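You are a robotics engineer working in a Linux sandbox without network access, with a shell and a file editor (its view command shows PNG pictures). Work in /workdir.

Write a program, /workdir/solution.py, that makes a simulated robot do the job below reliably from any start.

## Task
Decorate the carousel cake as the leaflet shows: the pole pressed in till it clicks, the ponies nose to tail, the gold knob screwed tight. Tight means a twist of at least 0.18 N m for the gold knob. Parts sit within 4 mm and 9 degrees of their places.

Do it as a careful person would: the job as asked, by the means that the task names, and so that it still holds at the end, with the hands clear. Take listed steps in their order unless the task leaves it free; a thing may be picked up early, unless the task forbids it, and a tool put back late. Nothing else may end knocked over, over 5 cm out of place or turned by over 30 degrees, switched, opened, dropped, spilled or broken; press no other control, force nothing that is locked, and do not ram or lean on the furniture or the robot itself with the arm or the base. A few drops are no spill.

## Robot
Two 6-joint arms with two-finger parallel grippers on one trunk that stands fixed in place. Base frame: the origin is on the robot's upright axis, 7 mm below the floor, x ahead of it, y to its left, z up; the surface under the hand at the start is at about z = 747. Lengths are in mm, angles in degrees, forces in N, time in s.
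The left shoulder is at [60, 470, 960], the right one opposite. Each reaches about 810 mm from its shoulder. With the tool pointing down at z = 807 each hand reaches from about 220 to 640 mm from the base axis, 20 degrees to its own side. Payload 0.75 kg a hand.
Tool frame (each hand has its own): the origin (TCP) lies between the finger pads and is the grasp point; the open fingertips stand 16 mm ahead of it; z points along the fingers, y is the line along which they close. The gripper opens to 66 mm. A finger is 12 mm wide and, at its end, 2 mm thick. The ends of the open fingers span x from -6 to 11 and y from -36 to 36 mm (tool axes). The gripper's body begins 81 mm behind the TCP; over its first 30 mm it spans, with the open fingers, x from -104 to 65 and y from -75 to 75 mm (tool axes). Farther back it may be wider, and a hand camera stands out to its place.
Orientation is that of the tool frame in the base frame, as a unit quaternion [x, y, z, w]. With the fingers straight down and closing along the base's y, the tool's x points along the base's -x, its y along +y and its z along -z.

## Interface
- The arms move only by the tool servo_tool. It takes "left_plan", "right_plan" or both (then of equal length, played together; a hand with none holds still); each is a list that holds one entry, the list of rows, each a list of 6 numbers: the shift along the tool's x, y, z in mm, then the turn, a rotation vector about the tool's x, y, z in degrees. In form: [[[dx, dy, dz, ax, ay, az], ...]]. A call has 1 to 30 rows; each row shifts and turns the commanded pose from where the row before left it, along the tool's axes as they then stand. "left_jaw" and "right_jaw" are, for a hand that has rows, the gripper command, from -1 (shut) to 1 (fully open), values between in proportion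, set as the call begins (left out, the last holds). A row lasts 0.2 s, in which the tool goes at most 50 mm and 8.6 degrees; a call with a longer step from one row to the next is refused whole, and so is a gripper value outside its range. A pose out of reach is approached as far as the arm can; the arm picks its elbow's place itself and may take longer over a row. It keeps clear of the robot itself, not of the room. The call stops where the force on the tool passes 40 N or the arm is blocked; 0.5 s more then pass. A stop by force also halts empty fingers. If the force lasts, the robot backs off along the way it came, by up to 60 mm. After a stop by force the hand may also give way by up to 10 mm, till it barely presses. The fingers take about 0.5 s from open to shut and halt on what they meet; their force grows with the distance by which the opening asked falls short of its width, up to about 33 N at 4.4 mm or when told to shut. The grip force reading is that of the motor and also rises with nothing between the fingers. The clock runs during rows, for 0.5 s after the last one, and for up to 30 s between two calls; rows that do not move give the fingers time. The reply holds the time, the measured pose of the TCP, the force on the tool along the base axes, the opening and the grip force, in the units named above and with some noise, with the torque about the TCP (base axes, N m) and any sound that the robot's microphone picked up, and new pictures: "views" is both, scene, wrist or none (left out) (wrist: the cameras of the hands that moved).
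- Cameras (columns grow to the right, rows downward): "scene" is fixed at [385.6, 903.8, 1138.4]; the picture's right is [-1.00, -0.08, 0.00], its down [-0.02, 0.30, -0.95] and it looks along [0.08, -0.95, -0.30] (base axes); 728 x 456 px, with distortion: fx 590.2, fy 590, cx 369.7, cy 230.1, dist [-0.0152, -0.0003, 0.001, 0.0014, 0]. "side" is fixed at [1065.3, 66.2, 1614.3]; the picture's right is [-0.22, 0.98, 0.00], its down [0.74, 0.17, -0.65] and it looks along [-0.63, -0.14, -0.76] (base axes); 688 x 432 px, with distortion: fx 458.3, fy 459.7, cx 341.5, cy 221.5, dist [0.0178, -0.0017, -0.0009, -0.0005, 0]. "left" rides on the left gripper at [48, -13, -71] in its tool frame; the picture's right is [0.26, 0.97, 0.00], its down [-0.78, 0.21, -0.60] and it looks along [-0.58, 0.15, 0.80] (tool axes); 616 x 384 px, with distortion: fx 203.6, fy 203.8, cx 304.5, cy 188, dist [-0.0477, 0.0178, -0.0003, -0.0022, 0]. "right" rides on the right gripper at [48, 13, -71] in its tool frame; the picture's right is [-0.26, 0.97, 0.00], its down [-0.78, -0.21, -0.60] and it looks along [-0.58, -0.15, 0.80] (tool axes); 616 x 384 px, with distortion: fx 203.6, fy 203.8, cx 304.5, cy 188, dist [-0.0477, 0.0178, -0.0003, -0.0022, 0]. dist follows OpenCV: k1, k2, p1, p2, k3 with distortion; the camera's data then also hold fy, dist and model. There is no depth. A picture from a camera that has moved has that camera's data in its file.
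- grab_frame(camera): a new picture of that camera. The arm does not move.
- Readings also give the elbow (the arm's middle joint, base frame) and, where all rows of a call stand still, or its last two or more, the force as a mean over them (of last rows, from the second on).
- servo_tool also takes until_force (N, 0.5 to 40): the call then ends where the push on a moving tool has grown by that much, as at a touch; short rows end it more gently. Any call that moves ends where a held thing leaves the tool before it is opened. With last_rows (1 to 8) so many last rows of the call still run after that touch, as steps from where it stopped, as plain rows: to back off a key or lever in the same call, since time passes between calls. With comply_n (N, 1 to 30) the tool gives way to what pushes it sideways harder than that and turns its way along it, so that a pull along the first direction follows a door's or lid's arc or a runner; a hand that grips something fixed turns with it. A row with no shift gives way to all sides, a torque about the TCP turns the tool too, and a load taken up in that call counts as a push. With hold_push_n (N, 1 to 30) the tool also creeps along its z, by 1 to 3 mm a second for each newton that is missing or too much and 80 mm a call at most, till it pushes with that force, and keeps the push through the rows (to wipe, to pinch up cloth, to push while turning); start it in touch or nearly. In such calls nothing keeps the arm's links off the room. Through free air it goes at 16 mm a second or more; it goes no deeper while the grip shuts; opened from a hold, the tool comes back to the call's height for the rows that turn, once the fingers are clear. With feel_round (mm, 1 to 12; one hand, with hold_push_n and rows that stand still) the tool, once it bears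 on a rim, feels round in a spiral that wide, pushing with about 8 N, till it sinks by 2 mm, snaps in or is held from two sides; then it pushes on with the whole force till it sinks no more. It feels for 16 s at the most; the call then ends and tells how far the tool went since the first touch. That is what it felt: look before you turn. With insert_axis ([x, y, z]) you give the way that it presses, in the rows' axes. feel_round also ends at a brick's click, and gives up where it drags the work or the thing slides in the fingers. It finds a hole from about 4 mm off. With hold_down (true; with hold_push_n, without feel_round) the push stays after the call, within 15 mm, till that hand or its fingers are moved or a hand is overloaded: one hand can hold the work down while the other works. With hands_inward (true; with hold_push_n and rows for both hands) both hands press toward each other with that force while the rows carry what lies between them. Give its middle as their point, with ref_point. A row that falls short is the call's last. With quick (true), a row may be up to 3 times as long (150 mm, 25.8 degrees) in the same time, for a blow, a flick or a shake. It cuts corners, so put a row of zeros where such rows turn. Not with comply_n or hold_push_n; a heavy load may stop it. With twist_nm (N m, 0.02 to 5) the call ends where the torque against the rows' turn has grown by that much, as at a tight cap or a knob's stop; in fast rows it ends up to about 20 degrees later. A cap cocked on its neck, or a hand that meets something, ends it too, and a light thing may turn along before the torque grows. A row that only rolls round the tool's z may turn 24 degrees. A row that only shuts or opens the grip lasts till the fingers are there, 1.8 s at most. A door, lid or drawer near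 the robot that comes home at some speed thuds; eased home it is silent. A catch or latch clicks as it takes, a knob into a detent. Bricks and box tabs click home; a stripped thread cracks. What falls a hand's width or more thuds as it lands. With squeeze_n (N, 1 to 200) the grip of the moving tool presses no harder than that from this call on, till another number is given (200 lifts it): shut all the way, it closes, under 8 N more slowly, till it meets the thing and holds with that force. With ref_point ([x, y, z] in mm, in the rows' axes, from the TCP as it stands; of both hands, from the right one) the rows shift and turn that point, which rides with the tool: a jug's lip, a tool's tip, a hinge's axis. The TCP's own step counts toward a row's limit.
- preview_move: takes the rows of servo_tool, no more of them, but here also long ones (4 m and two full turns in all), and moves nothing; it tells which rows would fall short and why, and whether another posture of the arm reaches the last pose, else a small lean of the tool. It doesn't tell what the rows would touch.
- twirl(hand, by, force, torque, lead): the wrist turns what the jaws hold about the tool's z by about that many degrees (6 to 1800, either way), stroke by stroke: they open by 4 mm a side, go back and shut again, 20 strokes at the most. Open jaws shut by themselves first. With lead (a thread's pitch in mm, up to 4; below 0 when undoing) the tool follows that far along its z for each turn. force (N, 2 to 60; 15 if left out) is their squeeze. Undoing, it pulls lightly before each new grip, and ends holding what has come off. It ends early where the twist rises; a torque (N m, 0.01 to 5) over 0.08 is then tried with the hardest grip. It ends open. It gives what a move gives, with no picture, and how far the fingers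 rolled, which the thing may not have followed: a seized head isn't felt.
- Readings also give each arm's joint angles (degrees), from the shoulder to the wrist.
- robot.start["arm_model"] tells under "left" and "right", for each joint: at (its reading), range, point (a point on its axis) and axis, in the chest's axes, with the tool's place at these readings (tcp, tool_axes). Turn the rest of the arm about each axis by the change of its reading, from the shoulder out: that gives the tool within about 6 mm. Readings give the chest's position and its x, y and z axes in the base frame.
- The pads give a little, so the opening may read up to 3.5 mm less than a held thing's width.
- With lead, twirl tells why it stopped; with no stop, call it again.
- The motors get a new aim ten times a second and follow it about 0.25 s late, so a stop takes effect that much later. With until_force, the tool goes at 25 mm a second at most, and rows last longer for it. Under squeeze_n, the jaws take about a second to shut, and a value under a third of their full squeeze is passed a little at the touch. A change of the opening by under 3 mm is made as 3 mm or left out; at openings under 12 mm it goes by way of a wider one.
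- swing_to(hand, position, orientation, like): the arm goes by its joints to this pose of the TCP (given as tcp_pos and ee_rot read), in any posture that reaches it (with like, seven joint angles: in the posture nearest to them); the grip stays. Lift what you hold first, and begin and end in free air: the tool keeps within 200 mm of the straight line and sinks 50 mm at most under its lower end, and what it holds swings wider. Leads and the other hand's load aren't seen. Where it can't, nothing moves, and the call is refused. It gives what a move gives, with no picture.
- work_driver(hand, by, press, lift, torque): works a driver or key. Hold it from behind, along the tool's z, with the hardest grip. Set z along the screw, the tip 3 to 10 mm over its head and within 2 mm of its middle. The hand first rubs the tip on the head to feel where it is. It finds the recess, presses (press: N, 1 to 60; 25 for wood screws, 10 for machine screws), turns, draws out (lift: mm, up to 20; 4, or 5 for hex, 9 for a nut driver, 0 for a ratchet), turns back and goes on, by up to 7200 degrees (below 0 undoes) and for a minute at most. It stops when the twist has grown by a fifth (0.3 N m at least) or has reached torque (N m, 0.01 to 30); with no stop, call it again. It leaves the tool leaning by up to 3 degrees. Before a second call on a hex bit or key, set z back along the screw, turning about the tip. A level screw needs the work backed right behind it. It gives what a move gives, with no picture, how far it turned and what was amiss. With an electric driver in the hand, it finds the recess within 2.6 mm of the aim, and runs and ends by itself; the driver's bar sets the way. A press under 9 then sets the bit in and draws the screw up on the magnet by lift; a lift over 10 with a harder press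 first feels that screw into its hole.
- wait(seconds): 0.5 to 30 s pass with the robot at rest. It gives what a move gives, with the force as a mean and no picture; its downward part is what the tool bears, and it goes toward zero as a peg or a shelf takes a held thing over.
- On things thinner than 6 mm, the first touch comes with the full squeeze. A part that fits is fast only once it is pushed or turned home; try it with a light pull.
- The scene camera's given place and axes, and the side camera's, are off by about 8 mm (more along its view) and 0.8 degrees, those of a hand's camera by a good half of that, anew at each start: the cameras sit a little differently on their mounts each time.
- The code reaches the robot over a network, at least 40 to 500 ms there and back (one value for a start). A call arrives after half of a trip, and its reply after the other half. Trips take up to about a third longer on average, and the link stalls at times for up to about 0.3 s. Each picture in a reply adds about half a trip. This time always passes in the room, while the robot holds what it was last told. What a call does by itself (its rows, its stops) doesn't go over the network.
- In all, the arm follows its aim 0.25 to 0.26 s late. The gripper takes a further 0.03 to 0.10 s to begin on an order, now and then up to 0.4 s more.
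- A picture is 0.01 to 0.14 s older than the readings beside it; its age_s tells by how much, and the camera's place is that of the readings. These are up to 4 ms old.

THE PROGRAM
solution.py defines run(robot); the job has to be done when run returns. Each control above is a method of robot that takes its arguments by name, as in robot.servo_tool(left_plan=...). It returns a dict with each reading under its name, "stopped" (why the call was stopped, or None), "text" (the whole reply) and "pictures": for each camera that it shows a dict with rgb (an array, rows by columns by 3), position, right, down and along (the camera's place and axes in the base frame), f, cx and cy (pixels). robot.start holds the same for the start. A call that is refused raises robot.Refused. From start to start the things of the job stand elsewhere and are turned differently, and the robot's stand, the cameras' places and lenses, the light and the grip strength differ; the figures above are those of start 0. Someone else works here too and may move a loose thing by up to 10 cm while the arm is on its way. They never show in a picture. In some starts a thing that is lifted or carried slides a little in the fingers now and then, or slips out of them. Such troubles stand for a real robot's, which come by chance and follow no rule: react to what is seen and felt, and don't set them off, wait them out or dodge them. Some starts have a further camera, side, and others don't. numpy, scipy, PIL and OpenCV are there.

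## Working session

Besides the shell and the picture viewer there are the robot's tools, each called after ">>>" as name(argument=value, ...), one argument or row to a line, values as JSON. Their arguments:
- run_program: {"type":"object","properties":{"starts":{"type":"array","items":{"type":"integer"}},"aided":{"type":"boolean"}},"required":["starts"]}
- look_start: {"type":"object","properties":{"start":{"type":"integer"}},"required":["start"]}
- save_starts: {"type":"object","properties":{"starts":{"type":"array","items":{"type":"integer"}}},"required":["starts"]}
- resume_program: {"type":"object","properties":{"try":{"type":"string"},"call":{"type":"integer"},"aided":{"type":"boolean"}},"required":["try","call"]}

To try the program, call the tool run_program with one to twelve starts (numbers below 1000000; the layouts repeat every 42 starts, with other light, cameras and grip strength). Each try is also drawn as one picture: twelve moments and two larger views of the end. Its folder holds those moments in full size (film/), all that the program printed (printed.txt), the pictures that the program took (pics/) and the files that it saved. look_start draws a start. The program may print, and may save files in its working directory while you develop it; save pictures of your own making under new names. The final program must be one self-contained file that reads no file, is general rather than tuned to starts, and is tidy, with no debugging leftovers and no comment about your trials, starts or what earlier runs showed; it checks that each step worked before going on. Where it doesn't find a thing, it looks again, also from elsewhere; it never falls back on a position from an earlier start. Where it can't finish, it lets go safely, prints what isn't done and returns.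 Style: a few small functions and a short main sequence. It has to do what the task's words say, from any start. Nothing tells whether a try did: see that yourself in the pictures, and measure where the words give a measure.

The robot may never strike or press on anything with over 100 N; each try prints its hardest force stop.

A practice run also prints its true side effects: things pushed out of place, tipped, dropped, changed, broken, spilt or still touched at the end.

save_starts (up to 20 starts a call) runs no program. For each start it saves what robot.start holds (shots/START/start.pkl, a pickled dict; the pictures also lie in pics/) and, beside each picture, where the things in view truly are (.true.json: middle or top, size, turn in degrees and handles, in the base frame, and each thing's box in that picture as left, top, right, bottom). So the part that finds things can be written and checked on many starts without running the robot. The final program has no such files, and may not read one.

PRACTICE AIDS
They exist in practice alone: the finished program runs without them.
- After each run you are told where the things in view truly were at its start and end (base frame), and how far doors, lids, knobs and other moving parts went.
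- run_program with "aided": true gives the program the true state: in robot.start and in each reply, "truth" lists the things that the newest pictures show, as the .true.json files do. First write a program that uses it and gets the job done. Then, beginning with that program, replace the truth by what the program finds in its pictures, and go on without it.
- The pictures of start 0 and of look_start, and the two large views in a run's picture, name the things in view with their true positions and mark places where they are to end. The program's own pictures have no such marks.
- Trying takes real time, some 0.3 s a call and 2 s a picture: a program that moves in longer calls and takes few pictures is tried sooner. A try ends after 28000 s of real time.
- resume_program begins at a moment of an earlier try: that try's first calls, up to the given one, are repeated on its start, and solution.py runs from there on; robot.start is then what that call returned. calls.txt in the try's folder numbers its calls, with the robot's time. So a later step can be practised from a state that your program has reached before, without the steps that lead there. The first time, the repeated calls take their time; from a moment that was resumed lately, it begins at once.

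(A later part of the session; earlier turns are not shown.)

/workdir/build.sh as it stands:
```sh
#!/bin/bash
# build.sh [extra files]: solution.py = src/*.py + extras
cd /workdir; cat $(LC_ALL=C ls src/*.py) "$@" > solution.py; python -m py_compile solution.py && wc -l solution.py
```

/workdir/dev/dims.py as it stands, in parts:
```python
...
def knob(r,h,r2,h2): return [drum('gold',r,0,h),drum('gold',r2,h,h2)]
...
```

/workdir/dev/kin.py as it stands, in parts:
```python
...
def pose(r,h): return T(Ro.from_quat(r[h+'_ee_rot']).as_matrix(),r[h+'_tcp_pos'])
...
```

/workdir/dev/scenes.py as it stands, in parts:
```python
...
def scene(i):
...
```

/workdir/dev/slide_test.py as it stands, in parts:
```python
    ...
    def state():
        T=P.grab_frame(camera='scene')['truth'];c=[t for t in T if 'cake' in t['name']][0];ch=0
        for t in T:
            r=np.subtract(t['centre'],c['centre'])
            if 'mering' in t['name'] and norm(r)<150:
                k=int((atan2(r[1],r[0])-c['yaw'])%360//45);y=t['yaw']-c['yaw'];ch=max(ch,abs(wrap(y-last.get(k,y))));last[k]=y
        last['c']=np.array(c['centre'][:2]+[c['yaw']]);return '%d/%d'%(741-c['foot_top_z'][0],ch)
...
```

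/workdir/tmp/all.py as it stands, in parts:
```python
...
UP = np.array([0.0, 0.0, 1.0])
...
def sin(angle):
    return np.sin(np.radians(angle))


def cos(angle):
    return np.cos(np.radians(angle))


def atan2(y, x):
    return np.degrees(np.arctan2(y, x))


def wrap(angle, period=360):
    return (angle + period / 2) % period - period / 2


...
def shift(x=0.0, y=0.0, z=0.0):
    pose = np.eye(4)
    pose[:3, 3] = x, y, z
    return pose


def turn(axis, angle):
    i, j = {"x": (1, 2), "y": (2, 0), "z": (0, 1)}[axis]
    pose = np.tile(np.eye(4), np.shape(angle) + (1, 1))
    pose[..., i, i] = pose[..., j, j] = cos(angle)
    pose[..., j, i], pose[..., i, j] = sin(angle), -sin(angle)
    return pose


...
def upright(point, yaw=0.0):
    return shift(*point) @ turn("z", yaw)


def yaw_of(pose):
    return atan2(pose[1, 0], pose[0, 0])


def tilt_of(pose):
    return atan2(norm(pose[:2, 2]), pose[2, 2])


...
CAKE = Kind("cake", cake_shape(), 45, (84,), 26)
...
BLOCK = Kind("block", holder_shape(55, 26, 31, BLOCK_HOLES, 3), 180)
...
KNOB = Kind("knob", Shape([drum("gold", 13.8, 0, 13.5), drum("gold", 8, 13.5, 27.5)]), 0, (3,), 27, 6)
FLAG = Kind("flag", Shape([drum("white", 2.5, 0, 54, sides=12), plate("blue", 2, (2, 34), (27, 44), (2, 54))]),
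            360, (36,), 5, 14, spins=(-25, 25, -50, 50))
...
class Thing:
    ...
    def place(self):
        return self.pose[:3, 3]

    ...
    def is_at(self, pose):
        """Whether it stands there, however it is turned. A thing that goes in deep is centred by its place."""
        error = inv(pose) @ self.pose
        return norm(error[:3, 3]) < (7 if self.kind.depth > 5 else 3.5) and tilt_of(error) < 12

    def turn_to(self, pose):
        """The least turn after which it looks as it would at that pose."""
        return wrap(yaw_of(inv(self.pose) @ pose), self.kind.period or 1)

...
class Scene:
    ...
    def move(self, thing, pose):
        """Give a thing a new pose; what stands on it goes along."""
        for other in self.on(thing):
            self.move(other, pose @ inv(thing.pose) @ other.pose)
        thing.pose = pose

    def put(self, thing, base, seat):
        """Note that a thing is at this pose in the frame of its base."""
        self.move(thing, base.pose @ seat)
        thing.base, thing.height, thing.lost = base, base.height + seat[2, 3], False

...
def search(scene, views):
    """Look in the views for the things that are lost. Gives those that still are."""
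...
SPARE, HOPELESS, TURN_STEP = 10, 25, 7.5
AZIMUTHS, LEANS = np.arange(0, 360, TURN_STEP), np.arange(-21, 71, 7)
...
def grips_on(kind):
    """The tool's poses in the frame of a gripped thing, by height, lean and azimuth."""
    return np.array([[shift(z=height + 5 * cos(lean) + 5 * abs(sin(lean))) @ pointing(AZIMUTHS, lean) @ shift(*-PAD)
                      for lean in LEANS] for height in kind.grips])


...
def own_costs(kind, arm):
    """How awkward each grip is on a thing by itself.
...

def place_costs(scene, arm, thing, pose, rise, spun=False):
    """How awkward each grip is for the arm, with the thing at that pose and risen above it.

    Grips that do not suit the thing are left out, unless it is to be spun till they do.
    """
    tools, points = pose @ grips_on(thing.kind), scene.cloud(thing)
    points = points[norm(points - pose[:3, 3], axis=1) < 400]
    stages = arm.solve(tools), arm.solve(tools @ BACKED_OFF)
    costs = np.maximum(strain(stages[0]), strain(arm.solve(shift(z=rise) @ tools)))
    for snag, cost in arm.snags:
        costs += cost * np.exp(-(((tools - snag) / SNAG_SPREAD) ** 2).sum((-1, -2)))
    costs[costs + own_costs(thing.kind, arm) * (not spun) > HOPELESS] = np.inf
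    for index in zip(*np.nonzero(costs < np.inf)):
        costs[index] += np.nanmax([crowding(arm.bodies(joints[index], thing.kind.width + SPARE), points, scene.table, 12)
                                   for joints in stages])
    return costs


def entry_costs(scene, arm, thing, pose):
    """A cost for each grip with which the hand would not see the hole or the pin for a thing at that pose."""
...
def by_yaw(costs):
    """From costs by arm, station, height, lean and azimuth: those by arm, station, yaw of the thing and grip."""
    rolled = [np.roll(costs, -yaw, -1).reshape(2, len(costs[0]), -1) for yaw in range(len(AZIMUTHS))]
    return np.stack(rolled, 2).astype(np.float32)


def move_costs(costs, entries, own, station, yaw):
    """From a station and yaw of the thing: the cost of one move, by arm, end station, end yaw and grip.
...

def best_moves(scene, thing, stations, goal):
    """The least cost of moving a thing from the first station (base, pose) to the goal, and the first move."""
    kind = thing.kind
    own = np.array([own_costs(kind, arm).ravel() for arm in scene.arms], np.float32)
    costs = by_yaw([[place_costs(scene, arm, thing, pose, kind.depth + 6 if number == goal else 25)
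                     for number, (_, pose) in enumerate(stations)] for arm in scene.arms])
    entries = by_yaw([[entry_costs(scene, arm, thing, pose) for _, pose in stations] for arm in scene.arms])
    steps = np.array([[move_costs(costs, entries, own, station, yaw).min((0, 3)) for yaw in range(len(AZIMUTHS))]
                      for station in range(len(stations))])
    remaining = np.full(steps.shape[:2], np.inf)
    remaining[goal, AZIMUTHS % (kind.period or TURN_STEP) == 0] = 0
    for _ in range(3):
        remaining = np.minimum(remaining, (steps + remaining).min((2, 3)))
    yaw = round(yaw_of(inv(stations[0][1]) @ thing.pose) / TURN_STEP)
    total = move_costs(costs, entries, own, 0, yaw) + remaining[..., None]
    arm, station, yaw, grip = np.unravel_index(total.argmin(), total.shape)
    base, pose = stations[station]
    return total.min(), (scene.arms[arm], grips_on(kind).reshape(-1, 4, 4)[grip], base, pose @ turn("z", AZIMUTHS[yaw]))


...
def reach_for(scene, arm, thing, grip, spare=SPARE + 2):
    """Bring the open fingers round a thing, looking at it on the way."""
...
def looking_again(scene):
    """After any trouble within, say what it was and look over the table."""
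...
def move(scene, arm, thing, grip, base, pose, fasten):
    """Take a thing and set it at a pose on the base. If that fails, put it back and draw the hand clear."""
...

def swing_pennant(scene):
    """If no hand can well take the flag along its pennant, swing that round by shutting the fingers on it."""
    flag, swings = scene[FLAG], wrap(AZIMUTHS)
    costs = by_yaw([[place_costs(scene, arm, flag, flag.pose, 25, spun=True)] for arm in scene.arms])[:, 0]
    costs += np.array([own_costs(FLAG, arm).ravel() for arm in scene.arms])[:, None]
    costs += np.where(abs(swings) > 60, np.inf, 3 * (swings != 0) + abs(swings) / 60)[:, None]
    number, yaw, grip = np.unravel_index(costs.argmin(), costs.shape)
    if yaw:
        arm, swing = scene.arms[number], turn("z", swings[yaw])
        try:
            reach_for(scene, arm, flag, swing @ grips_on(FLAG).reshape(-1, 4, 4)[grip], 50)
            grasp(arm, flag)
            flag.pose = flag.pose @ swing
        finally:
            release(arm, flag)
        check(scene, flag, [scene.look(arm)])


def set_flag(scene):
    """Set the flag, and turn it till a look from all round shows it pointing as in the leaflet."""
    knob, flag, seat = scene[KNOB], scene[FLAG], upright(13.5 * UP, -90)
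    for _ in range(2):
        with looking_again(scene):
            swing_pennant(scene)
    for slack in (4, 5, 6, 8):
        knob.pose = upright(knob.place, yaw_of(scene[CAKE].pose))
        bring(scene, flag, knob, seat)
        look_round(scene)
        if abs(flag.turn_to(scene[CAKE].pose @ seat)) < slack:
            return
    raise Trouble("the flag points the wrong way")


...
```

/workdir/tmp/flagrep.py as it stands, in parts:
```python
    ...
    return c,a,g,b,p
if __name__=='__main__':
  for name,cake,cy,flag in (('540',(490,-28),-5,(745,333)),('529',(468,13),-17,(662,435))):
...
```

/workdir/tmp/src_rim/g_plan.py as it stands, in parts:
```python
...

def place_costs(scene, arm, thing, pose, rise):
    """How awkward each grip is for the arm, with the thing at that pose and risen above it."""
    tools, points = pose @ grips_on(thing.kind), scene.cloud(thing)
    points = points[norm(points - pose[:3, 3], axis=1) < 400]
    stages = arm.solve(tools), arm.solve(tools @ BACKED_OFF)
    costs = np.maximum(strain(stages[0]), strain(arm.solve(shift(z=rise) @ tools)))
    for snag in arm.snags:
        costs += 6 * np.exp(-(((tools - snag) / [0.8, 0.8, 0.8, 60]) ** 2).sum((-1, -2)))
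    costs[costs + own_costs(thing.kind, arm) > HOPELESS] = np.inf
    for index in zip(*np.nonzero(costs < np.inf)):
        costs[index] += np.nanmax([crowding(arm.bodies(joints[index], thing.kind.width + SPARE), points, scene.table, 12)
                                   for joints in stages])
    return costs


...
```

View /workdir/tmp/a.png

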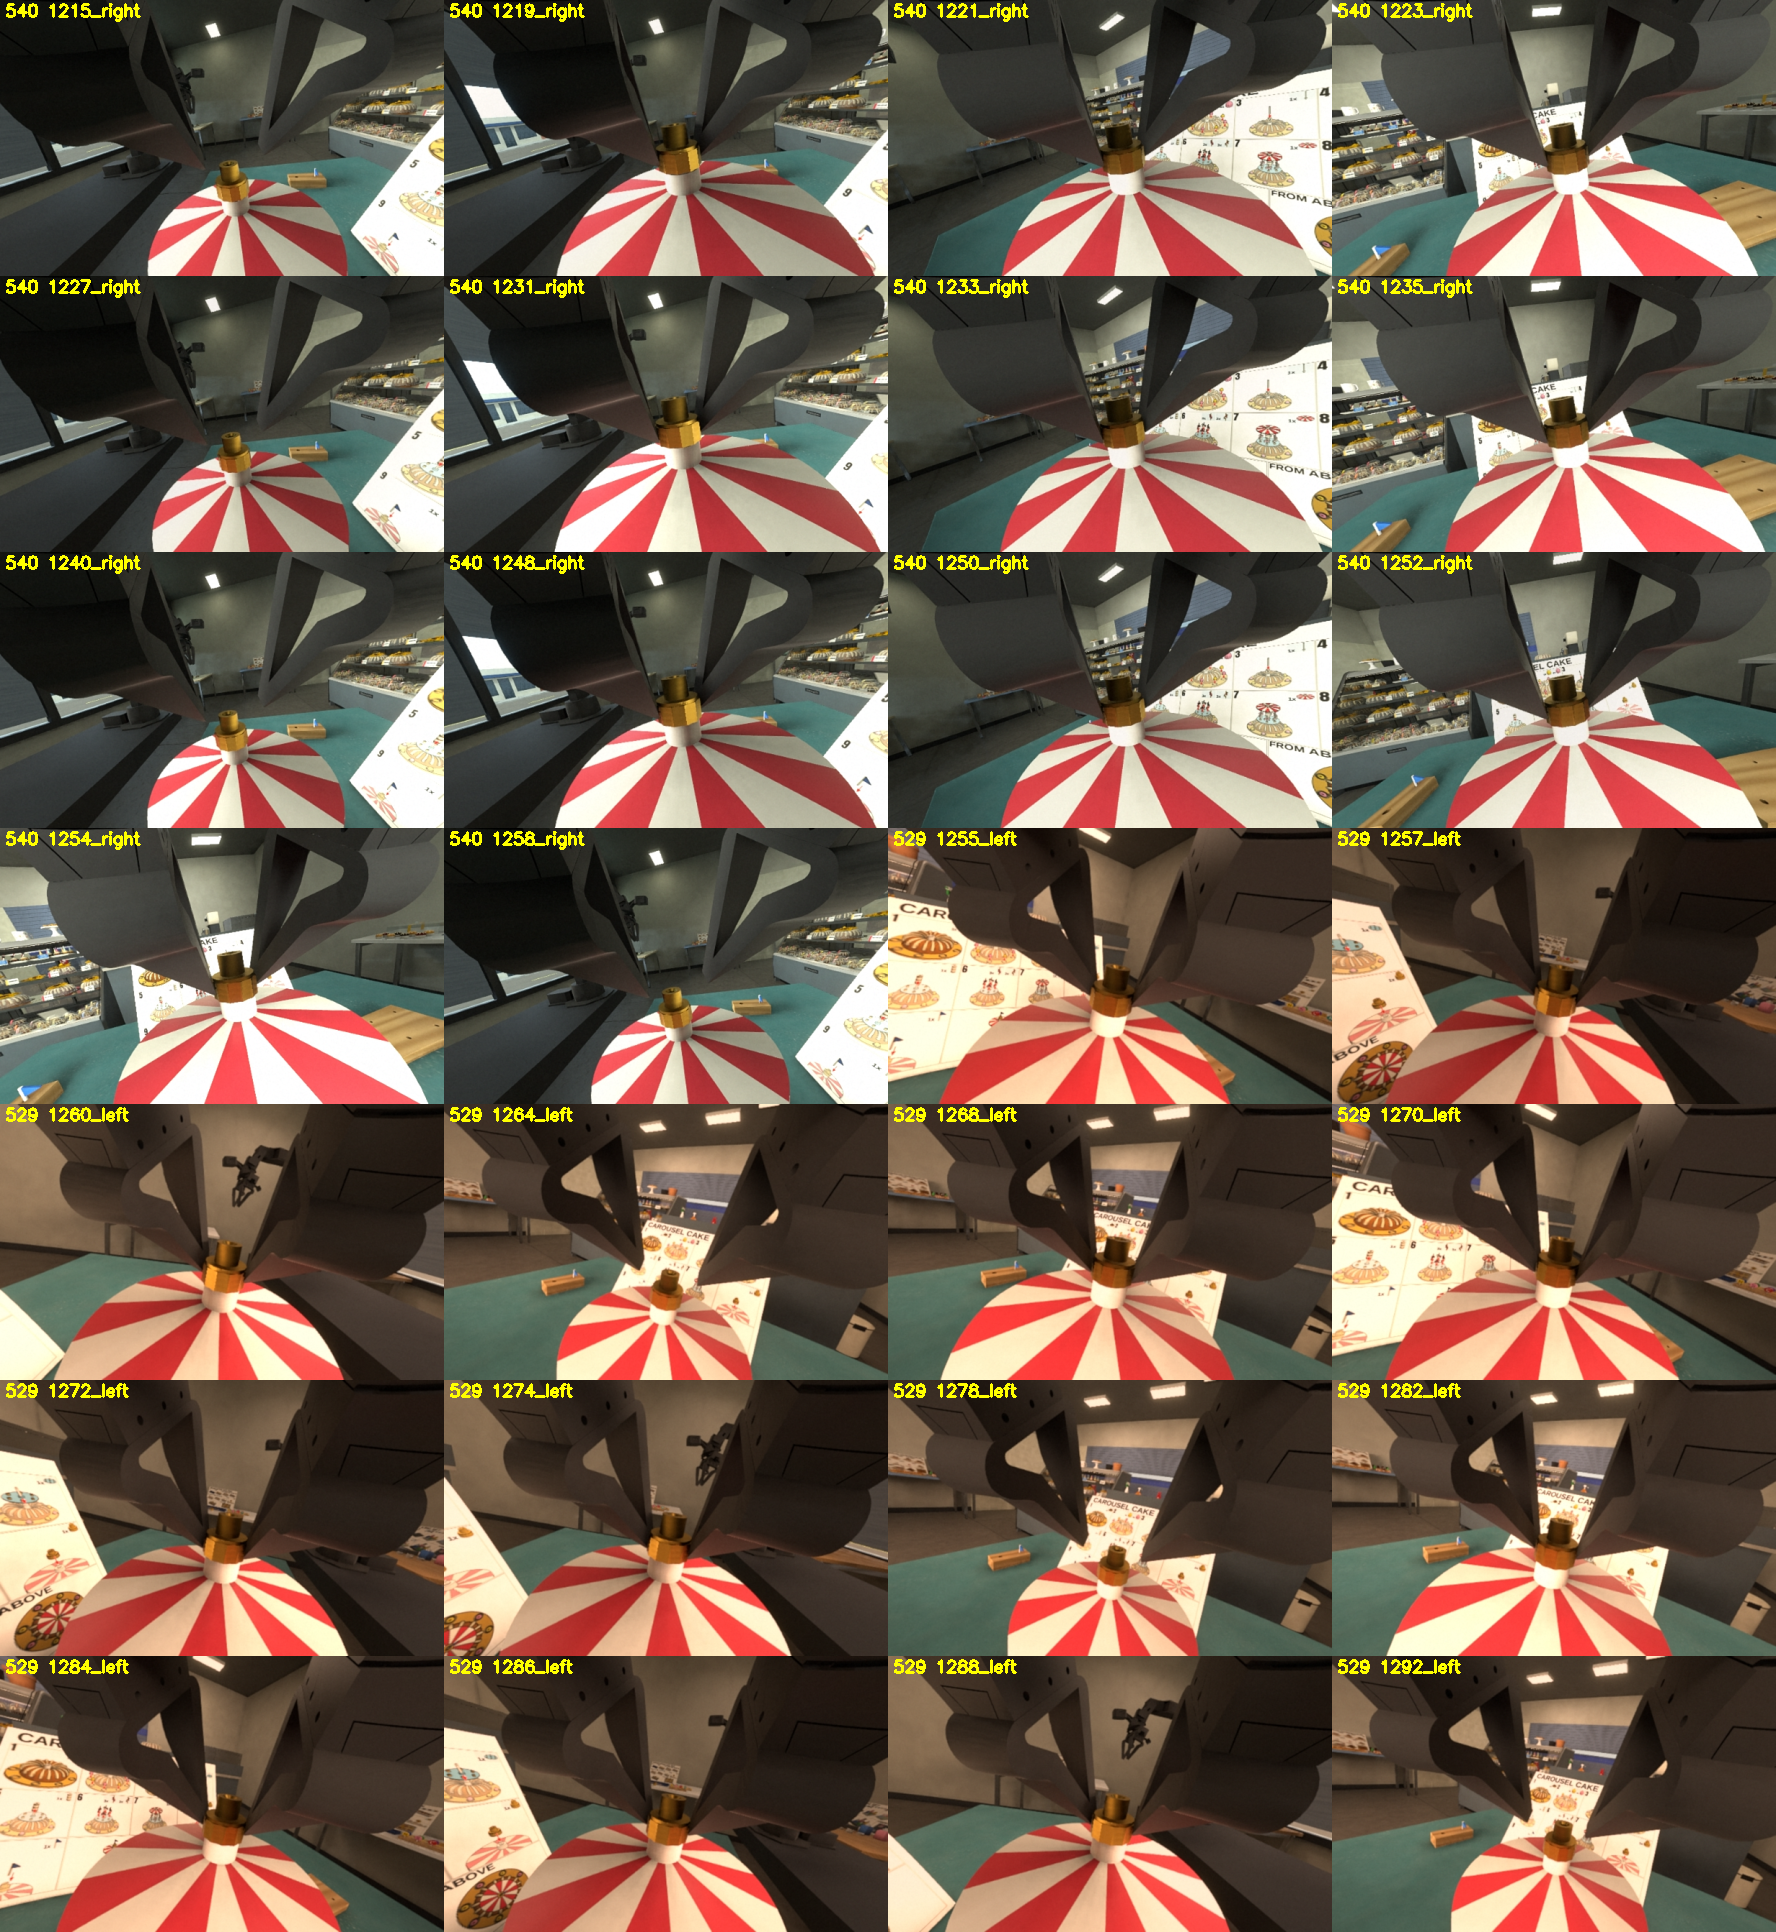

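```bash
cd /workdir && cat > tmp/flagrep2.py <<'EOF'
from tmp.flagrep import *
np.set_printoptions(precision=1,suppress=True,linewidth=250)
S=mk((468,13),-17,(662,435),-158);f=S[FLAG];k=S[KNOB];g=k.pose@seat
print('LEANS',LEANS)
for a in S.arms:
    print(a.name,'own0',own_costs(FLAG,a)[0,:,0],'\n own180',own_costs(FLAG,a)[0,:,24])
    P=place_costs(S,a,f,g,20,spun=True)[0];E=entry_costs(S,a,f,g)[0]
    print(' min over lean by world azimuth',dict(zip(wrap(AZIMUTHS+yaw_of(g)).round().astype(int)[::2].tolist(),P.min(0)[::2].round(1).tolist())))
    P=place_costs(S,a,f,g,20)[0]
    print(' unspun',dict(zip(wrap(AZIMUTHS+yaw_of(g)).round().astype(int)[::2].tolist(),P.min(0)[::2].round(1).tolist())))
    print(' entry',E[:,0],E[:,24])
EOF
python tmp/flagrep2.py; grep -h "PLAN flag" runs/08[4-9]_*/log.txt runs/095_*/log.txt | cut -c1-150
```

```text
LEANS [-21 -14  -7   0   7  14  21  28  35  42  49  56  63  70]
left own0 [2.4 0.3 0.2 0.2 0.1 0.1 0.1 0.2 0.2 0.3 0.4 0.6 0.7 3.8] 
 own180 [5.5 3.3 3.2 3.2 3.1 0.1 0.1 0.1 0.2 0.3 0.5 0.6 0.6 3.9]
 min over lean by world azimuth {-107: 0.1, -92: 0.1, -77: 0.0, -62: 0.0, -47: 0.0, -32: 0.0, -17: 0.0, -2: 0.1, 13: 0.2, 28: inf, 43: inf, 58: inf, 73: inf, 88: inf, 103: inf, 118: inf, 133: inf, 148: inf, 163: inf, 178: inf, -167: inf, -152: inf, -137: inf, -122: inf}
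 unspun {-107: 0.1, -92: 0.1, -77: 0.0, -62: 0.0, -47: inf, -32: inf, -17: inf, -2: inf, 13: inf, 28: inf, 43: inf, 58: inf, 73: inf, 88: inf, 103: inf, 118: inf, 133: inf, 148: inf, 163: inf, 178: inf, -167: inf, -152: inf, -137: inf, -122: inf}
 entry [0 0 0 0 0 0 0 0 0 0 0 0 0 0] [0 0 0 0 0 0 0 0 0 0 0 0 0 0]
right own0 [2.4 0.3 0.2 0.2 0.1 0.1 0.1 0.2 0.2 0.3 0.4 0.6 0.7 3.8] 
 own180 [5.5 3.3 3.2 3.2 3.1 0.1 0.1 0.1 0.2 0.3 0.5 0.6 0.6 3.9]
 min over lean by world azimuth {-107: inf, -92: inf, -77: inf, -62: inf, -47: inf, -32: inf, -17: inf, -2: 0.1, 13: 0.1, 28: 0.0, 43: 0.0, 58: 0.0, 73: 0.0, 88: 0.1, 103: 0.2, 118: inf, 133: inf, 148: inf, 163: inf, 178: inf, -167: inf, -152: inf, -137: inf, -122: inf}
 unspun {-107: inf, -92: inf, -77: inf, -62: inf, -47: inf, -32: inf, -17: inf, -2: inf, 13: inf, 28: inf, 43: inf, 58: 0.0, 73: 0.0, 88: 0.1, 103: inf, 118: inf, 133: inf, 148: inf, 163: inf, 178: inf, -167: inf, -152: inf, -137: inf, -122: inf}
 entry [0 0 0 0 0 0 0 0 0 0 0 0 0 0] [0 0 0 0 0 0 0 0 0 0 0 0 0 0]
[1105] PLAN flag 2 cost 2.9 left lean 28 h 43 from [470. 449. 734.] to knob [403.   9. 969.] turn -5
[1135] PLAN flag 1 cost 1.7 right lean 28 h 43 from [404.  10. 969.] to knob [404.  10. 969.] turn 9
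[1154] PLAN flag 2 cost 3.0 left lean 28 h 43 from [392. 463. 736.] to knob [431.  36. 972.] turn -24
[1179] PLAN flag 1 cost 1.8 left lean 28 h 43 from [431.  36. 971.] to knob [431.  36. 972.] turn 8
[985] PLAN flag 2 cost 4.5 left lean 70 h 42 from [497. 319. 752.] to knob [ 450. -110.  985.] turn -27
[1274] PLAN flag 2 cost 6.2 left lean 63 h 43 from [748. 338. 749.] to knob [501. -20. 985.] turn -47
[1163] PLAN flag 2 cost 5.6 left lean 56 h 43 from [703. 376. 746.] to knob [489. -31. 982.] turn -35
[1140] PLAN flag 2 cost 3.0 left lean 35 h 43 from [567. 386. 747.] to knob [434.   5. 981.] turn -3
[1163] PLAN flag 1 cost 1.8 right lean 35 h 43 from [434.   5. 981.] to knob [434.   5. 982.] turn 7
[1216] PLAN flag 1 cost 1.8 right lean 35 h 43 from [434.   3. 982.] to knob [434.   4. 981.] turn 6
[925] PLAN flag 2 cost 6.4 left lean 63 h 43 from [583. 206. 739.] to knob [ 460. -160.  975.] turn 7
[948] PLAN flag 1 cost 2.1 right lean 0 h 41 from [ 458. -159.  974.] to knob [ 458. -159.  974.] turn -30
[1169] PLAN flag 2 cost 2.9 left lean 21 h 42 from [394. 463. 735.] to knob [429.  36. 970.] turn -21
[889] PLAN flag 2 cost 4.8 left lean 70 h 42 from [639. 247. 748.] to knob [ 441. -125.  983.] turn -31
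[934] PLAN flag 2 cost 4.8 left lean 70 h 42 from [639. 246. 748.] to knob [ 441. -125.  983.] turn -32
[980] PLAN flag 2 cost 4.7 left lean 70 h 42 from [638. 246. 748.] to knob [ 441. -125.  982.] turn -33
[1031] PLAN flag 2 cost 5.0 left lean 70 h 42 from [643. 248. 747.] to knob [ 441. -125.  982.] turn -30
[1077] PLAN flag 2 cost 4.7 left lean 70 h 42 from [640. 248. 748.] to knob [ 441. -125.  982.] turn -31
[1123] PLAN flag 2 cost 4.7 left lean 70 h 42 from [639. 247. 748.] to knob [ 441. -125.  982.] turn -32
[1169] PLAN flag 2 cost 4.7 left lean 70 h 42 from [639. 247. 748.] to knob [ 441. -125.  982.] turn -32
[1215] PLAN flag 2 cost 4.7 left lean 70 h 42 from [639. 247. 748.] to knob [ 441. -125.  982.] turn -33
[1261] PLAN flag 2 cost 4.6 left lean 70 h 42 from [638. 247. 748.] to knob [ 441. -125.  982.] turn -33
[1307] PLAN flag 2 cost 4.7 left lean 70 h 42 from [638. 247. 748.] to knob [ 441. -125.  982.] turn -33
[954] PLAN flag 2 cost 4.2 left lean 70 h 42 from [497. 319. 747.] to knob [ 446. -108.  981.] turn -28
[1169] PLAN flag 2 cost 3.2 left lean 42 h 43 from [527. 394. 745.] to knob [461.  -9. 979.] turn -16
[1071] PLAN flag 2 cost 3.5 left lean 49 h 43 from [578. 350. 750.] to knob [458. -59. 983.] turn -20
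[1079] PLAN flag 2 cost 6.1 left lean 49 h 43 from [534. 289. 755.] to knob [ 435. -101.  989.] turn 40
[1103] PLAN flag 1 cost 1.8 right lean 21 h 42 from [ 435. -101.  989.] to knob [ 435. -100.  990.] turn -21
[1006] PLAN flag 2 cost 4.3 left lean 63 h 43 from [655. 289. 734.] to knob [452. -89. 968.] turn -51
[1161] PLAN flag 2 cost 3.2 left lean 35 h 43 from [556. 456. 751.] to knob [455.  21. 986.] turn -9
[1186] PLAN flag 1 cost 2.0 left lean 42 h 43 from [455.  20. 987.] to knob [455.  21. 987.] turn 7
[896] PLAN flag 2 cost 4.1 left lean 63 h 43 from [642. 218. 746.] to knob [ 418. -130.  980.] turn -36
[930] PLAN flag 2 cost 5.1 left lean 63 h 43 from [642. 249. 748.] to knob [ 439. -124.  982.] turn -36
[940] PLAN flag 2 cost 6.4 left lean 49 h 43 from [535. 289. 755.] to knob [ 443. -102.  989.] turn 40
[966] PLAN flag 1 cost 1.7 right lean 21 h 42 from [ 442. -101.  989.] to knob [ 442. -101.  990.] turn -22
[1350] PLAN flag 2 cost 5.5 left lean 0 h 41 from [597. 447. 755.] to block [597. 447. 755.] turn 30
[1364] PLAN flag 2 cost 3.1 left lean 35 h 43 from [598. 448. 755.] to knob [476.  50. 986.] turn -13
[1248] PLAN flag 2 cost 2.9 left lean 21 h 42 from [505. 479. 754.] to knob [384.  26. 987.] turn -23
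[1122] PLAN flag 2 cost 3.4 left lean 42 h 43 from [528. 386. 750.] to knob [448.  -6. 986.] turn 26
[1118] PLAN flag 2 cost 4.0 left lean 42 h 43 from [561. 390. 747.] to knob [460. -11. 981.] turn 15
[1191] PLAN flag 2 cost 3.0 left lean 35 h 43 from [498. 401. 736.] to knob [442.  -2. 971.] turn 25
[1263] PLAN flag 1 cost 1.8 right lean 35 h 43 from [444.  -3. 970.] to knob [444.  -1. 970.] turn 7
[1320] PLAN flag 1 cost 1.8 right lean 35 h 43 from [443.  -2. 970.] to knob [443.  -1. 970.] turn 6
[1085] PLAN flag 2 cost 3.6 left lean 42 h 43 from [648. 346. 750.] to knob [416. -59. 985.] turn -23
[938] PLAN flag 2 cost 4.3 left lean 63 h 43 from [560. 264. 743.] to knob [ 456. -109.  977.] turn -4
[1331] PLAN flag 2 cost 3.3 left lean 35 h 43 from [633. 394. 753.] to knob [428.   4. 987.] turn -21
[1176] PLAN flag 2 cost 4.5 left lean 28 h 43 from [604. 392. 738.] to knob [421.   6. 972.] turn 3
[1001] PLAN flag 2 cost 3.3 left lean 49 h 43 from [502. 329. 743.] to knob [446. -66. 976.] turn 8
[1373] PLAN flag 2 cost 3.4 left lean 42 h 43 from [577. 385. 738.] to knob [479.   6. 971.] turn -6
[1123] PLAN flag 2 cost 3.3 left lean 42 h 43 from [489. 424. 742.] to knob [473.   3. 976.] turn -30
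[1087] PLAN flag 2 cost 5.5 left lean 63 h 43 from [545. 340. 741.] to knob [493. -81. 976.] turn -3
[1086] PLAN flag 2 cost 3.0 left lean 35 h 43 from [555. 356. 748.] to knob [426. -16. 982.] turn 6
[1154] PLAN flag 1 cost 1.8 right lean 35 h 43 from [428. -17. 982.] to knob [428. -16. 983.] turn 5
[1069] PLAN flag 2 cost 3.2 left lean 35 h 43 from [607. 358. 740.] to knob [427. -23. 973.] turn -15
[1170] PLAN flag 2 cost 2.9 left lean 28 h 43 from [492. 446. 742.] to knob [450.  23. 975.] turn 27
[1196] PLAN flag 1 cost 1.8 left lean 35 h 43 from [449.  24. 976.] to knob [449.  23. 976.] turn 10
[1232] PLAN flag 2 cost 4.9 left lean 56 h 43 from [742. 340. 751.] to knob [495. -11. 986.] turn -51
[1007] PLAN flag 2 cost 4.8 left lean 63 h 43 from [564. 297. 755.] to knob [467. -98. 987.] turn 3
[1165] PLAN flag 2 cost 3.0 left lean 35 h 43 from [530. 414. 733.] to knob [441.  -1. 968.] turn 0
[1235] PLAN flag 1 cost 1.8 left lean 35 h 43 from [441.  -3. 969.] to knob [441.  -1. 970.] turn 5
[1290] PLAN flag 1 cost 1.8 left lean 35 h 43 from [441.  -3. 969.] to knob [440.  -1. 969.] turn 6
[1303] PLAN flag 1 cost 1.8 left lean 35 h 43 from [441.  -1. 968.] to knob [441.  -1. 969.] turn 5
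[1059] PLAN flag 2 cost 5.9 left lean 49 h 43 from [635. 350. 749.] to knob [467. -33. 984.] turn 2
[925] PLAN flag 2 cost 6.3 left lean 63 h 43 from [582. 206. 742.] to knob [ 456. -163.  975.] turn 9
[953] PLAN flag 1 cost 1.9 right lean 0 h 41 from [ 456. -162.  975.] to knob [ 456. -161.  975.] turn -31
[1073] PLAN flag 2 cost 3.0 left lean 35 h 43 from [567. 388. 746.] to knob [433.   2. 980.] turn -1
[1082] PLAN flag 2 cost 3.0 left lean 28 h 43 from [393. 462. 743.] to knob [429.  33. 979.] turn -20
[1149] PLAN flag 1 cost 1.8 left lean 28 h 43 from [431.  32. 979.] to knob [430.  33. 980.] turn 6
[1206] PLAN flag 1 cost 1.8 left lean 28 h 43 from [431.  32. 979.] to knob [430.  33. 979.] turn 5
[1056] PLAN flag 2 cost 3.2 left lean 42 h 43 from [526. 393. 741.] to knob [462.  -8. 975.] turn -17
[1123] PLAN flag 1 cost 2.0 right lean 42 h 43 from [461.  -9. 976.] to knob [462.  -7. 976.] turn 4
[883] PLAN flag 2 cost 6.2 left lean 49 h 43 from [537. 287. 754.] to knob [ 437. -100.  989.] turn 39
[918] PLAN flag 1 cost 1.7 right lean 21 h 42 from [437. -99. 989.] to knob [437. -99. 989.] turn -20
[1236] PLAN flag 2 cost 3.0 left lean 35 h 43 from [557. 457. 754.] to knob [452.  30. 988.] turn -10
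[1147] PLAN flag 2 cost 4.7 left lean 63 h 43 from [538. 359. 748.] to knob [469. -49. 982.] turn 3
[1139] PLAN flag 2 cost 4.2 left lean 42 h 43 from [561. 390. 738.] to knob [458. -16. 972.] turn 14
[1034] PLAN flag 2 cost 3.6 left lean 42 h 43 from [646. 344. 740.] to knob [418. -54. 977.] turn -25
[1211] PLAN flag 2 cost 3.3 left lean 42 h 43 from [688. 438. 734.] to knob [464.  12. 970.] turn -69
[1016] PLAN flag 2 cost 6.6 left lean 56 h 43 from [628. 307. 743.] to knob [473. -74. 976.] turn -4
[1079] PLAN flag 2 cost 5.9 left lean 63 h 43 from [548. 342. 743.] to knob [497. -75. 977.] turn 1
[1104] PLAN flag 1 cost 2.0 right lean 42 h 43 from [496. -72. 977.] to knob [497. -72. 976.] turn -8
[1158] PLAN flag 1 cost 2.0 right lean 35 h 43 from [496. -74. 978.] to knob [497. -74. 979.] turn -6
[1114] PLAN flag 2 cost 3.4 left lean 42 h 43 from [610. 358. 740.] to knob [429. -28. 975.] turn -15
[1184] PLAN flag 1 cost 1.7 right lean 28 h 43 from [428. -31. 973.] to knob [428. -30. 974.] turn 4
[1238] PLAN flag 1 cost 1.7 right lean 28 h 43 from [428. -31. 973.] to knob [428. -30. 973.] turn 7
```

```bash
cd /workdir && cat dev/lib.py | head -20; cat > tmp/ed1.py <<'EOF'
from dev.ed import sub
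sub('src/g_*','''def place_costs(scene, arm, thing, pose, rise, spun=False):''','''def place_costs(scene, arm, thing, pose, rise):''')
sub('src/g_*','''    Grips that do not suit the thing are left out, unless it is to be spun till they do.''','''    Grips that do not suit the thing are left out, save on the flag, which may be turned till they do.''')
sub('src/g_*','''* (not spun) > HOPELESS]''','''* (thing.kind is not FLAG) > HOPELESS]''')
sub('src/h_*','''def best_moves(scene, thing, stations, goal):
    """The least cost of moving a thing from the first station (base, pose) to the goal, and the first move."""
''','''def route_costs(scene, thing, stations, goal):
    """A function of the thing's yaw at the first station: the cost of the whole way to the goal, by its first move."""
''')
sub('src/h_*','''    yaw = round(yaw_of(inv(stations[0][1]) @ thing.pose) / TURN_STEP)
    total = move_costs(costs, entries, own, 0, yaw) + remaining[..., None]
    arm, station, yaw, grip = np.unravel_index(total.argmin(), total.shape)
    base, pose = stations[station]
    return total.min(), (scene.arms[arm], grips_on(kind).reshape(-1, 4, 4)[grip], base, pose @ turn("z", AZIMUTHS[yaw]))
''','''    return lambda yaw: move_costs(costs, entries, own, 0, yaw) + remaining[..., None]


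def best_moves(scene, thing, stations, goal):
    """The least cost of moving a thing from the first station (base, pose) to the goal, and the first move."""
    total = route_costs(scene, thing, stations, goal)(round(yaw_of(inv(stations[0][1]) @ thing.pose) / TURN_STEP))
    arm, station, yaw, grip = np.unravel_index(total.argmin(), total.shape)
    (base, pose), grips = stations[station], grips_on(thing.kind).reshape(-1, 4, 4)
    return total.min(), (scene.arms[arm], grips[grip], base, pose @ turn("z", AZIMUTHS[yaw]))
''')
sub('src/j_*','''def swing_pennant(scene):
    """If no hand can well take the flag along its pennant, swing that round by shutting the fingers on it."""
    flag, swings = scene[FLAG], wrap(AZIMUTHS)
    costs = by_yaw([[place_costs(scene, arm, flag, flag.pose, 25, spun=True)] for arm in scene.arms])[:, 0]
    costs += np.array([own_costs(FLAG, arm).ravel() for arm in scene.arms])[:, None]
    costs += np.where(abs(swings) > 60, np.inf, 3 * (swings != 0) + abs(swings) / 60)[:, None]
    number, yaw, grip = np.unravel_index(costs.argmin(), costs.shape)
    if yaw:
        arm, swing = scene.arms[number], turn("z", swings[yaw])
        try:
            reach_for(scene, arm, flag, swing @ grips_on(FLAG).reshape(-1, 4, 4)[grip], 50)
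''','''def best_swing(scene, goal):
    """The angle by which to swing the pennant, so that a hand can well take the flag along it to the goal."""
    flag, swings = scene[FLAG], wrap(AZIMUTHS)
    route = route_costs(scene, flag, [(flag.base, flag.pose), (scene[KNOB], goal)], 1)
    efforts = np.where(abs(swings) > 60, np.inf, 3 * (swings != 0) + abs(swings) / 60)
    return swings[np.argmin([effort + route(yaw).min() for yaw, effort in enumerate(efforts)])]


def swing_pennant(scene, angle):
    """Swing the pennant round by shutting the fingers on it."""
    flag, swing = scene[FLAG], turn("z", angle)
    if angle:
        costs = np.array([own_costs(FLAG, arm) + place_costs(scene, arm, flag, flag.pose @ swing, 25)
                          for arm in scene.arms])
        number, *index = np.unravel_index(costs.argmin(), costs.shape)
        arm = scene.arms[number]
        try:
            reach_for(scene, arm, flag, swing @ grips_on(FLAG)[tuple(index)], 50)
''')
sub('src/j_*','''    for _ in range(2):
        with looking_again(scene):
            swing_pennant(scene)
''','''    for _ in range(2):
        with looking_again(scene):
            swing_pennant(scene, best_swing(scene, upright(knob.place, yaw_of(scene[CAKE].pose)) @ seat))
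''')
EOF
python tmp/ed1.py && ./build.sh && cat > tmp/flagmc.py <<'EOF'
from dev.replay import *
import re,time
seat=upright(13.5*UP,-90)
def old(S):
    flag,swings=S[FLAG],wrap(AZIMUTHS)
    costs=by_yaw([[place_costs(S,arm,flag,flag.pose,25)] for arm in S.arms])[:,0]
    costs+=np.array([own_costs(FLAG,arm).ravel() for arm in S.arms])[:,None]
    costs+=np.where(abs(swings)>60,np.inf,3*(swings!=0)+abs(swings)/60)[:,None]
    return swings[np.unravel_index(costs.argmin(),costs.shape)[1]]
def story(S):
    f,k=S[FLAG],S[KNOB];k.pose=upright(k.place,yaw_of(S[CAKE].pose));g=k.pose@seat
    out='flag %s yaw %.0f knob %s old %.0f |'%(f.place[:2].round(),yaw_of(f.pose),k.place[:2].round(),old(S))
    for _ in range(2):
        a=best_swing(S,g);out+=' swing %.0f'%a;f.pose=f.pose@turn('z',a)
        if not a: break
    for _ in range(4):
        st=[(f.base,f.pose)]*(not f.is_at(g))+[(k,g)]
        c,(a,gr,b,p)=best_moves(S,f,st,len(st)-1)
        out+=' [%.1f %s lean %.0f az %.0f %s %.0f]'%(c,a.name,180-tilt_of(gr),atan2(gr[1,2],gr[0,2]),b.kind.name,yaw_of(p))
        S.put(f,b,inv(b.pose)@p)
        if f.is_at(g) and abs(f.turn_to(g))<4: break
    return out
if __name__=='__main__':
    R=sorted(glob.glob('runs/08[4-9]_*')+glob.glob('runs/095_*'))[int(sys.argv[1])::2]
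    for r in R:
        if not os.path.exists(r+'/log.txt'): continue
        m=re.search(r'\[(\d+)\]   locate flag 1 ',open(r+'/log.txt').read())
        if m: print(r[5:],int(r.split('start')[1])%42,story(state(r,int(m[1]))),flush=True)
EOF
(python tmp/flagmc.py 0 > tmp/mc0.txt 2>&1 & python tmp/flagmc.py 1 > tmp/mc1.txt 2>&1; wait); sort -k2 -n tmp/mc0.txt tmp/mc1.txt
```

```text
import glob,pickle,sys,time
exec(compile(''.join(open(f).read() for f in sorted(glob.glob('/workdir/src/*.py'))),'/workdir/tmp/all.py','exec'))
open('/workdir/tmp/all.py','w').write(''.join(open(f).read() for f in sorted(glob.glob('/workdir/src/*.py'))))
np.set_printoptions(precision=2,suppress=True,linewidth=170)
from dev.plot import sheet,panel
def overlay(view,bodies,table,size=400,others=[],centre=None,half=None,label=''):
    O=[(Outline(view,s,p,others+[b for b in bodies if b[1] is not p],table),p) for s,p in bodies];O=[(o,p) for o,p in O if len(o.points)]
    px=np.concatenate([o.pixels(p) for o,p in O]) if O else np.array([[100,0],[500,384.]])
    c=(px.min(0)+px.max(0))/2 if centre is None else view.project(np.array(centre,float));half=half or np.ptp(px,axis=0).max()/2+8;s=size/2/half
    im=cv2.warpAffine(view.rgb[...,::-1],np.array([[-s,0,size/2+s*c[0]],[0,-s,size/2+s*c[1]]]),(size,size),flags=cv2.INTER_CUBIC)
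    for o,p in O:
        off,cl,_=o.measure(p,2)
        for a,ok in zip(o.pixels(p),(cl>.15)&(abs(off)<1.3)): cv2.circle(im,tuple(((size/2-s*(a-c))*4).round().astype(int)),4,(0,255,0) if ok else (255,0,255),-1,cv2.LINE_AA,2)
    cv2.putText(im,label,(3,14),0,.45,(0,0,0),3);cv2.putText(im,label,(3,14),0,.45,(0,255,255));return im
1848 solution.py
086_start420 0 flag [567. 386.] yaw -91 knob [434.   5.] old 0 | swing 0 [3.0 left lean 35 az 0 knob -94]
095_start504 0 flag [567. 388.] yaw -90 knob [433.   2.] old 0 | swing 0 [3.0 left lean 35 az 0 knob -90]
084_start211 1 flag [470. 449.] yaw -87 knob [403.   9.] old 0 | swing 0 [2.9 left lean 28 az 0 knob -92]
086_start422 2 flag [580. 207.] yaw -112 knob [ 460. -160.] old 38 | swing 45 swing 0 [5.9 left lean 63 az 0 knob -58] [1.8 right lean 14 az 180 knob -96]
088_start464 2 flag [581. 208.] yaw -111 knob [ 456. -163.] old 38 | swing 38 swing 0 [6.1 left lean 63 az 0 knob -59] [1.8 right lean 14 az 180 knob -96]
084_start213 3 flag [392. 463.] yaw -65 knob [431.  36.] old 0 | swing 0 [3.0 left lean 28 az 0 knob -89]
086_start423 3 flag [394. 463.] yaw -67 knob [429.  36.] old 0 | swing 0 [2.9 left lean 21 az 0 knob -88]
095_start507 3 flag [393. 462.] yaw -68 knob [429.  33.] old 0 | swing 0 [3.0 left lean 28 az 0 knob -88]
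086_start424 4 flag [638. 248.] yaw -110 knob [ 441. -125.] old 52 | swing 52 swing 0 [5.3 left lean 56 az 0 knob -72] [1.7 right lean 14 az 180 knob -94]
087_start424 4 flag [641. 249.] yaw -109 knob [ 439. -124.] old 52 | swing 52 swing 0 [5.2 left lean 63 az 0 knob -94]
084_start215 5 flag [497. 319.] yaw -69 knob [ 450. -110.] old 0 | swing 0 [5.3 left lean 56 az 0 knob -74] [1.7 right lean 21 az 180 knob -97]
086_start425 5 flag [497. 319.] yaw -69 knob [ 446. -108.] old 0 | swing 0 [5.3 left lean 56 az 0 knob -75] [1.7 right lean 21 az 180 knob -98]
086_start426 6 flag [527. 394.] yaw -73 knob [461.  -9.] old 0 | swing 0 [3.2 left lean 42 az 0 knob -89]
095_start510 6 flag [526. 393.] yaw -73 knob [462.  -8.] old 0 | swing 0 [3.2 left lean 42 az 0 knob -90]
086_start428 8 flag [578. 350.] yaw -66 knob [458. -59.] old 0 | swing 0 [3.5 left lean 49 az 0 knob -87]
086_start429 9 flag [534. 289.] yaw -116 knob [ 435. -101.] old 0 | swing 0 [6.0 left lean 49 az 0 knob -68] [1.8 right lean 21 az 180 knob -98]
087_start429 9 flag [535. 289.] yaw -116 knob [ 443. -102.] old 0 | swing 0 [6.1 left lean 49 az 0 knob -68] [1.9 right lean 28 az 180 knob -98]
095_start513 9 flag [537. 287.] yaw -115 knob [ 437. -100.] old 0 | swing 0 [6.1 left lean 49 az 0 knob -68] [1.8 right lean 21 az 180 knob -98]
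086_start430 10 flag [654. 290.] yaw -86 knob [452. -89.] old 38 | swing 38 swing 0 [3.9 left lean 56 az 0 knob -91]
086_start432 12 flag [556. 456.] yaw -84 knob [455.  21.] old 0 | swing 0 [3.2 left lean 35 az 0 knob -93]
095_start516 12 flag [557. 457.] yaw -83 knob [452.  30.] old 0 | swing 0 [3.0 left lean 35 az 0 knob -94]
086_start433 13 flag [639. 217.] yaw -92 knob [ 418. -130.] old 38 | swing 38 swing 0 [4.1 left lean 63 az 0 knob -91]
087_start434 14 flag [597. 447.] yaw -114 knob [476.  50.] old 0 | swing 0 [5.5 left lean 0 az 0 block -77] [3.1 left lean 35 az 0 knob -93]
095_start519 15 flag [538. 359.] yaw -102 knob [469. -49.] old 0 | swing 0 [4.7 left lean 63 az 0 knob -98]
087_start436 16 flag [505. 479.] yaw -65 knob [384.  26.] old 0 | swing 0 [2.9 left lean 21 az 0 knob -88]
087_start437 17 flag [528. 386.] yaw -115 knob [448.  -6.] old 0 | swing 0 [3.4 left lean 42 az 0 knob -89]
087_start438 18 flag [561. 390.] yaw -108 knob [460. -11.] old 0 | swing 0 [4.0 left lean 42 az 0 knob -93]
095_start522 18 flag [561. 390.] yaw -108 knob [458. -16.] old 0 | swing 0 [4.2 left lean 42 az 0 knob -94]
087_start440 20 flag [498. 401.] yaw -112 knob [442.  -2.] old 0 | swing 0 [3.0 left lean 35 az 0 knob -86]
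087_start441 21 flag [648. 346.] yaw -68 knob [416. -59.] old 0 | swing 0 [3.6 left lean 42 az 0 knob -90]
095_start525 21 flag [646. 344.] yaw -66 knob [418. -54.] old 0 | swing 0 [3.6 left lean 42 az 0 knob -91]
087_start442 22 flag [560. 264.] yaw -87 knob [ 456. -109.] old 0 | swing 0 [4.3 left lean 63 az 0 knob -91]
087_start444 24 flag [633. 394.] yaw -73 knob [428.   4.] old 0 | swing 0 [3.3 left lean 35 az 0 knob -94]
095_start528 24 flag [687. 439.] yaw -74 knob [464.  12.] old 45 | swing 38 swing 0 [3.4 left lean 42 az 0 knob -94]
087_start445 25 flag [604. 392.] yaw -101 knob [421.   6.] old 0 | swing 0 [4.5 left lean 28 az 0 knob -98]
087_start446 26 flag [502. 329.] yaw -90 knob [446. -66.] old 0 | swing 0 [3.3 left lean 49 az 0 knob -82]
095_start531 27 flag [628. 307.] yaw -87 knob [473. -74.] old 0 | swing 0 [6.6 left lean 56 az 0 knob -91]
088_start448 28 flag [577. 385.] yaw -86 knob [479.   6.] old 0 | swing 0 [3.4 left lean 42 az 0 knob -92]
088_start449 29 flag [489. 424.] yaw -61 knob [473.   3.] old 0 | swing 0 [3.3 left lean 42 az 0 knob -91]
088_start450 30 flag [545. 340.] yaw -88 knob [493. -81.] old 0 | swing 0 [5.5 left lean 63 az 0 knob -91]
095_start534 30 flag [548. 342.] yaw -87 knob [497. -75.] old 0 | swing 0 [5.9 left lean 63 az 0 knob -86] [1.9 right lean 35 az 180 knob -93]
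088_start452 32 flag [555. 356.] yaw -94 knob [426. -16.] old 0 | swing 0 [3.0 left lean 35 az 0 knob -88]
088_start453 33 flag [607. 358.] yaw -78 knob [427. -23.] old 0 | swing 0 [3.2 left lean 35 az 0 knob -93]
095_start537 33 flag [610. 358.] yaw -79 knob [429. -28.] old 0 | swing 0 [3.4 left lean 42 az 0 knob -94]
088_start454 34 flag [492. 446.] yaw -111 knob [450.  23.] old 0 | swing 0 [2.9 left lean 28 az 0 knob -84]
084_start78 36 flag [747. 338.] yaw -101 knob [501. -20.] old 60 | swing 60 swing 0 [5.6 left lean 63 az 0 knob -94]
088_start456 36 flag [742. 339.] yaw -99 knob [495. -11.] old 60 | swing 60 swing 0 [4.8 left lean 56 az 0 knob -92]
088_start457 37 flag [564. 297.] yaw -93 knob [467. -98.] old 0 | swing 0 [4.8 left lean 63 az 0 knob -90]
088_start458 38 flag [530. 414.] yaw -85 knob [441.  -1.] old 0 | swing 0 [3.0 left lean 35 az 0 knob -85]
084_start81 39 flag [703. 376.] yaw -59 knob [489. -31.] old 0 | swing 0 [5.6 left lean 56 az 0 knob -94]
088_start461 41 flag [635. 350.] yaw -90 knob [467. -33.] old 0 | swing 0 [5.9 left lean 49 az 0 knob -88]
```

```bash
cd /workdir && cat > tmp/flagmc2.py <<'EOF'
from tmp.flagmc import *
from tmp.flagrep import mk
k=int(sys.argv[1]);rng=np.random.default_rng(k)
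name,cake,cy,flag=(('540',(490,-28),-5,(745,333)),('529',(468,13),-17,(662,435)))[k]
for fy in (-158,-144,-120,-112,-106,-100,-90): print(name,story(mk(cake,cy,flag,fy)),flush=True)
R=[r for r in sorted(glob.glob('runs/08[6-9]_*')) if os.path.exists(r+'/log.txt')];t=time.time();n=0
while time.time()-t<100:
    r=rng.choice(R);m=re.search(r'\[(\d+)\]   locate flag 1 ',open(r+'/log.txt').read())
    if not m: continue
    S=state(r,int(m[1]));a=rng.uniform(-100,100);d=rng.uniform(40,100);b=S[BLOCK];S.move(b,shift(d*cos(a),d*sin(a))@b.pose);n+=1
    s=story(S)
    if float(s.split('|')[1].split('[')[1].split()[0])>7.5: print(r[5:],s,flush=True)
print(n,'cases')
EOF
(python tmp/flagmc2.py 0 > tmp/mc0.txt 2>&1 & python tmp/flagmc2.py 1 > tmp/mc1.txt 2>&1; wait); cat tmp/mc0.txt tmp/mc1.txt
```

```text
540 flag [745. 333.] yaw -158 knob [488. -28.] old 0 | swing 0 [7.9 left lean 56 az 180 knob 175] [2.6 right lean 49 az 180 knob -95]
540 flag [745. 333.] yaw -144 knob [488. -28.] old -38 | swing -30 swing 0 [7.2 left lean 56 az 180 knob 175] [2.6 right lean 49 az 180 knob -95]
540 flag [745. 333.] yaw -120 knob [488. -28.] old -60 | swing -52 swing 0 [7.2 left lean 56 az 180 knob 175] [2.6 right lean 49 az 180 knob -95]
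540 flag [745. 333.] yaw -112 knob [488. -28.] old -60 | swing 60 swing 0 [6.3 left lean 56 az 0 knob -95]
540 flag [745. 333.] yaw -106 knob [488. -28.] old -60 | swing 60 swing 0 [5.5 left lean 56 az 0 knob -95]
540 flag [745. 333.] yaw -100 knob [488. -28.] old 60 | swing 60 swing 0 [5.0 left lean 56 az 0 knob -95]
540 flag [745. 333.] yaw -90 knob [488. -28.] old 60 | swing 52 swing 0 [4.9 left lean 56 az 0 knob -95]
088_start457 flag [613. 280.] yaw -93 knob [467. -98.] old 0 | swing 0 [7.6 left lean 56 az 0 knob -75] [1.9 right lean 28 az 180 knob -90]
37 cases
529 flag [662. 435.] yaw -158 knob [466.  13.] old 0 | swing 0 [6.3 left lean 49 az 180 knob -174] [2.5 right lean 49 az 180 knob -107]
529 flag [662. 435.] yaw -144 knob [466.  13.] old 0 | swing 0 [6.0 left lean 49 az 180 knob -174] [2.5 right lean 49 az 180 knob -107]
529 flag [662. 435.] yaw -120 knob [466.  13.] old 0 | swing 0 [6.8 left lean 49 az 180 knob -174] [2.5 right lean 49 az 180 knob -107]
529 flag [662. 435.] yaw -112 knob [466.  13.] old 0 | swing 60 swing 0 [3.7 left lean 56 az 0 knob -107]
529 flag [662. 435.] yaw -106 knob [466.  13.] old 0 | swing 52 swing 0 [3.8 left lean 56 az 0 knob -107]
529 flag [662. 435.] yaw -100 knob [466.  13.] old -38 | swing 45 swing 0 [3.8 left lean 56 az 0 knob -107]
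529 flag [662. 435.] yaw -90 knob [466.  13.] old 38 | swing 38 swing 0 [3.8 left lean 56 az 0 knob -107]
088_start456 flag [774. 388.] yaw -99 knob [495. -11.] old -60 | swing -60 swing 0 [9.1 left lean 63 az 180 knob -175] [2.6 right lean 49 az 180 knob -92]
38 cases
```

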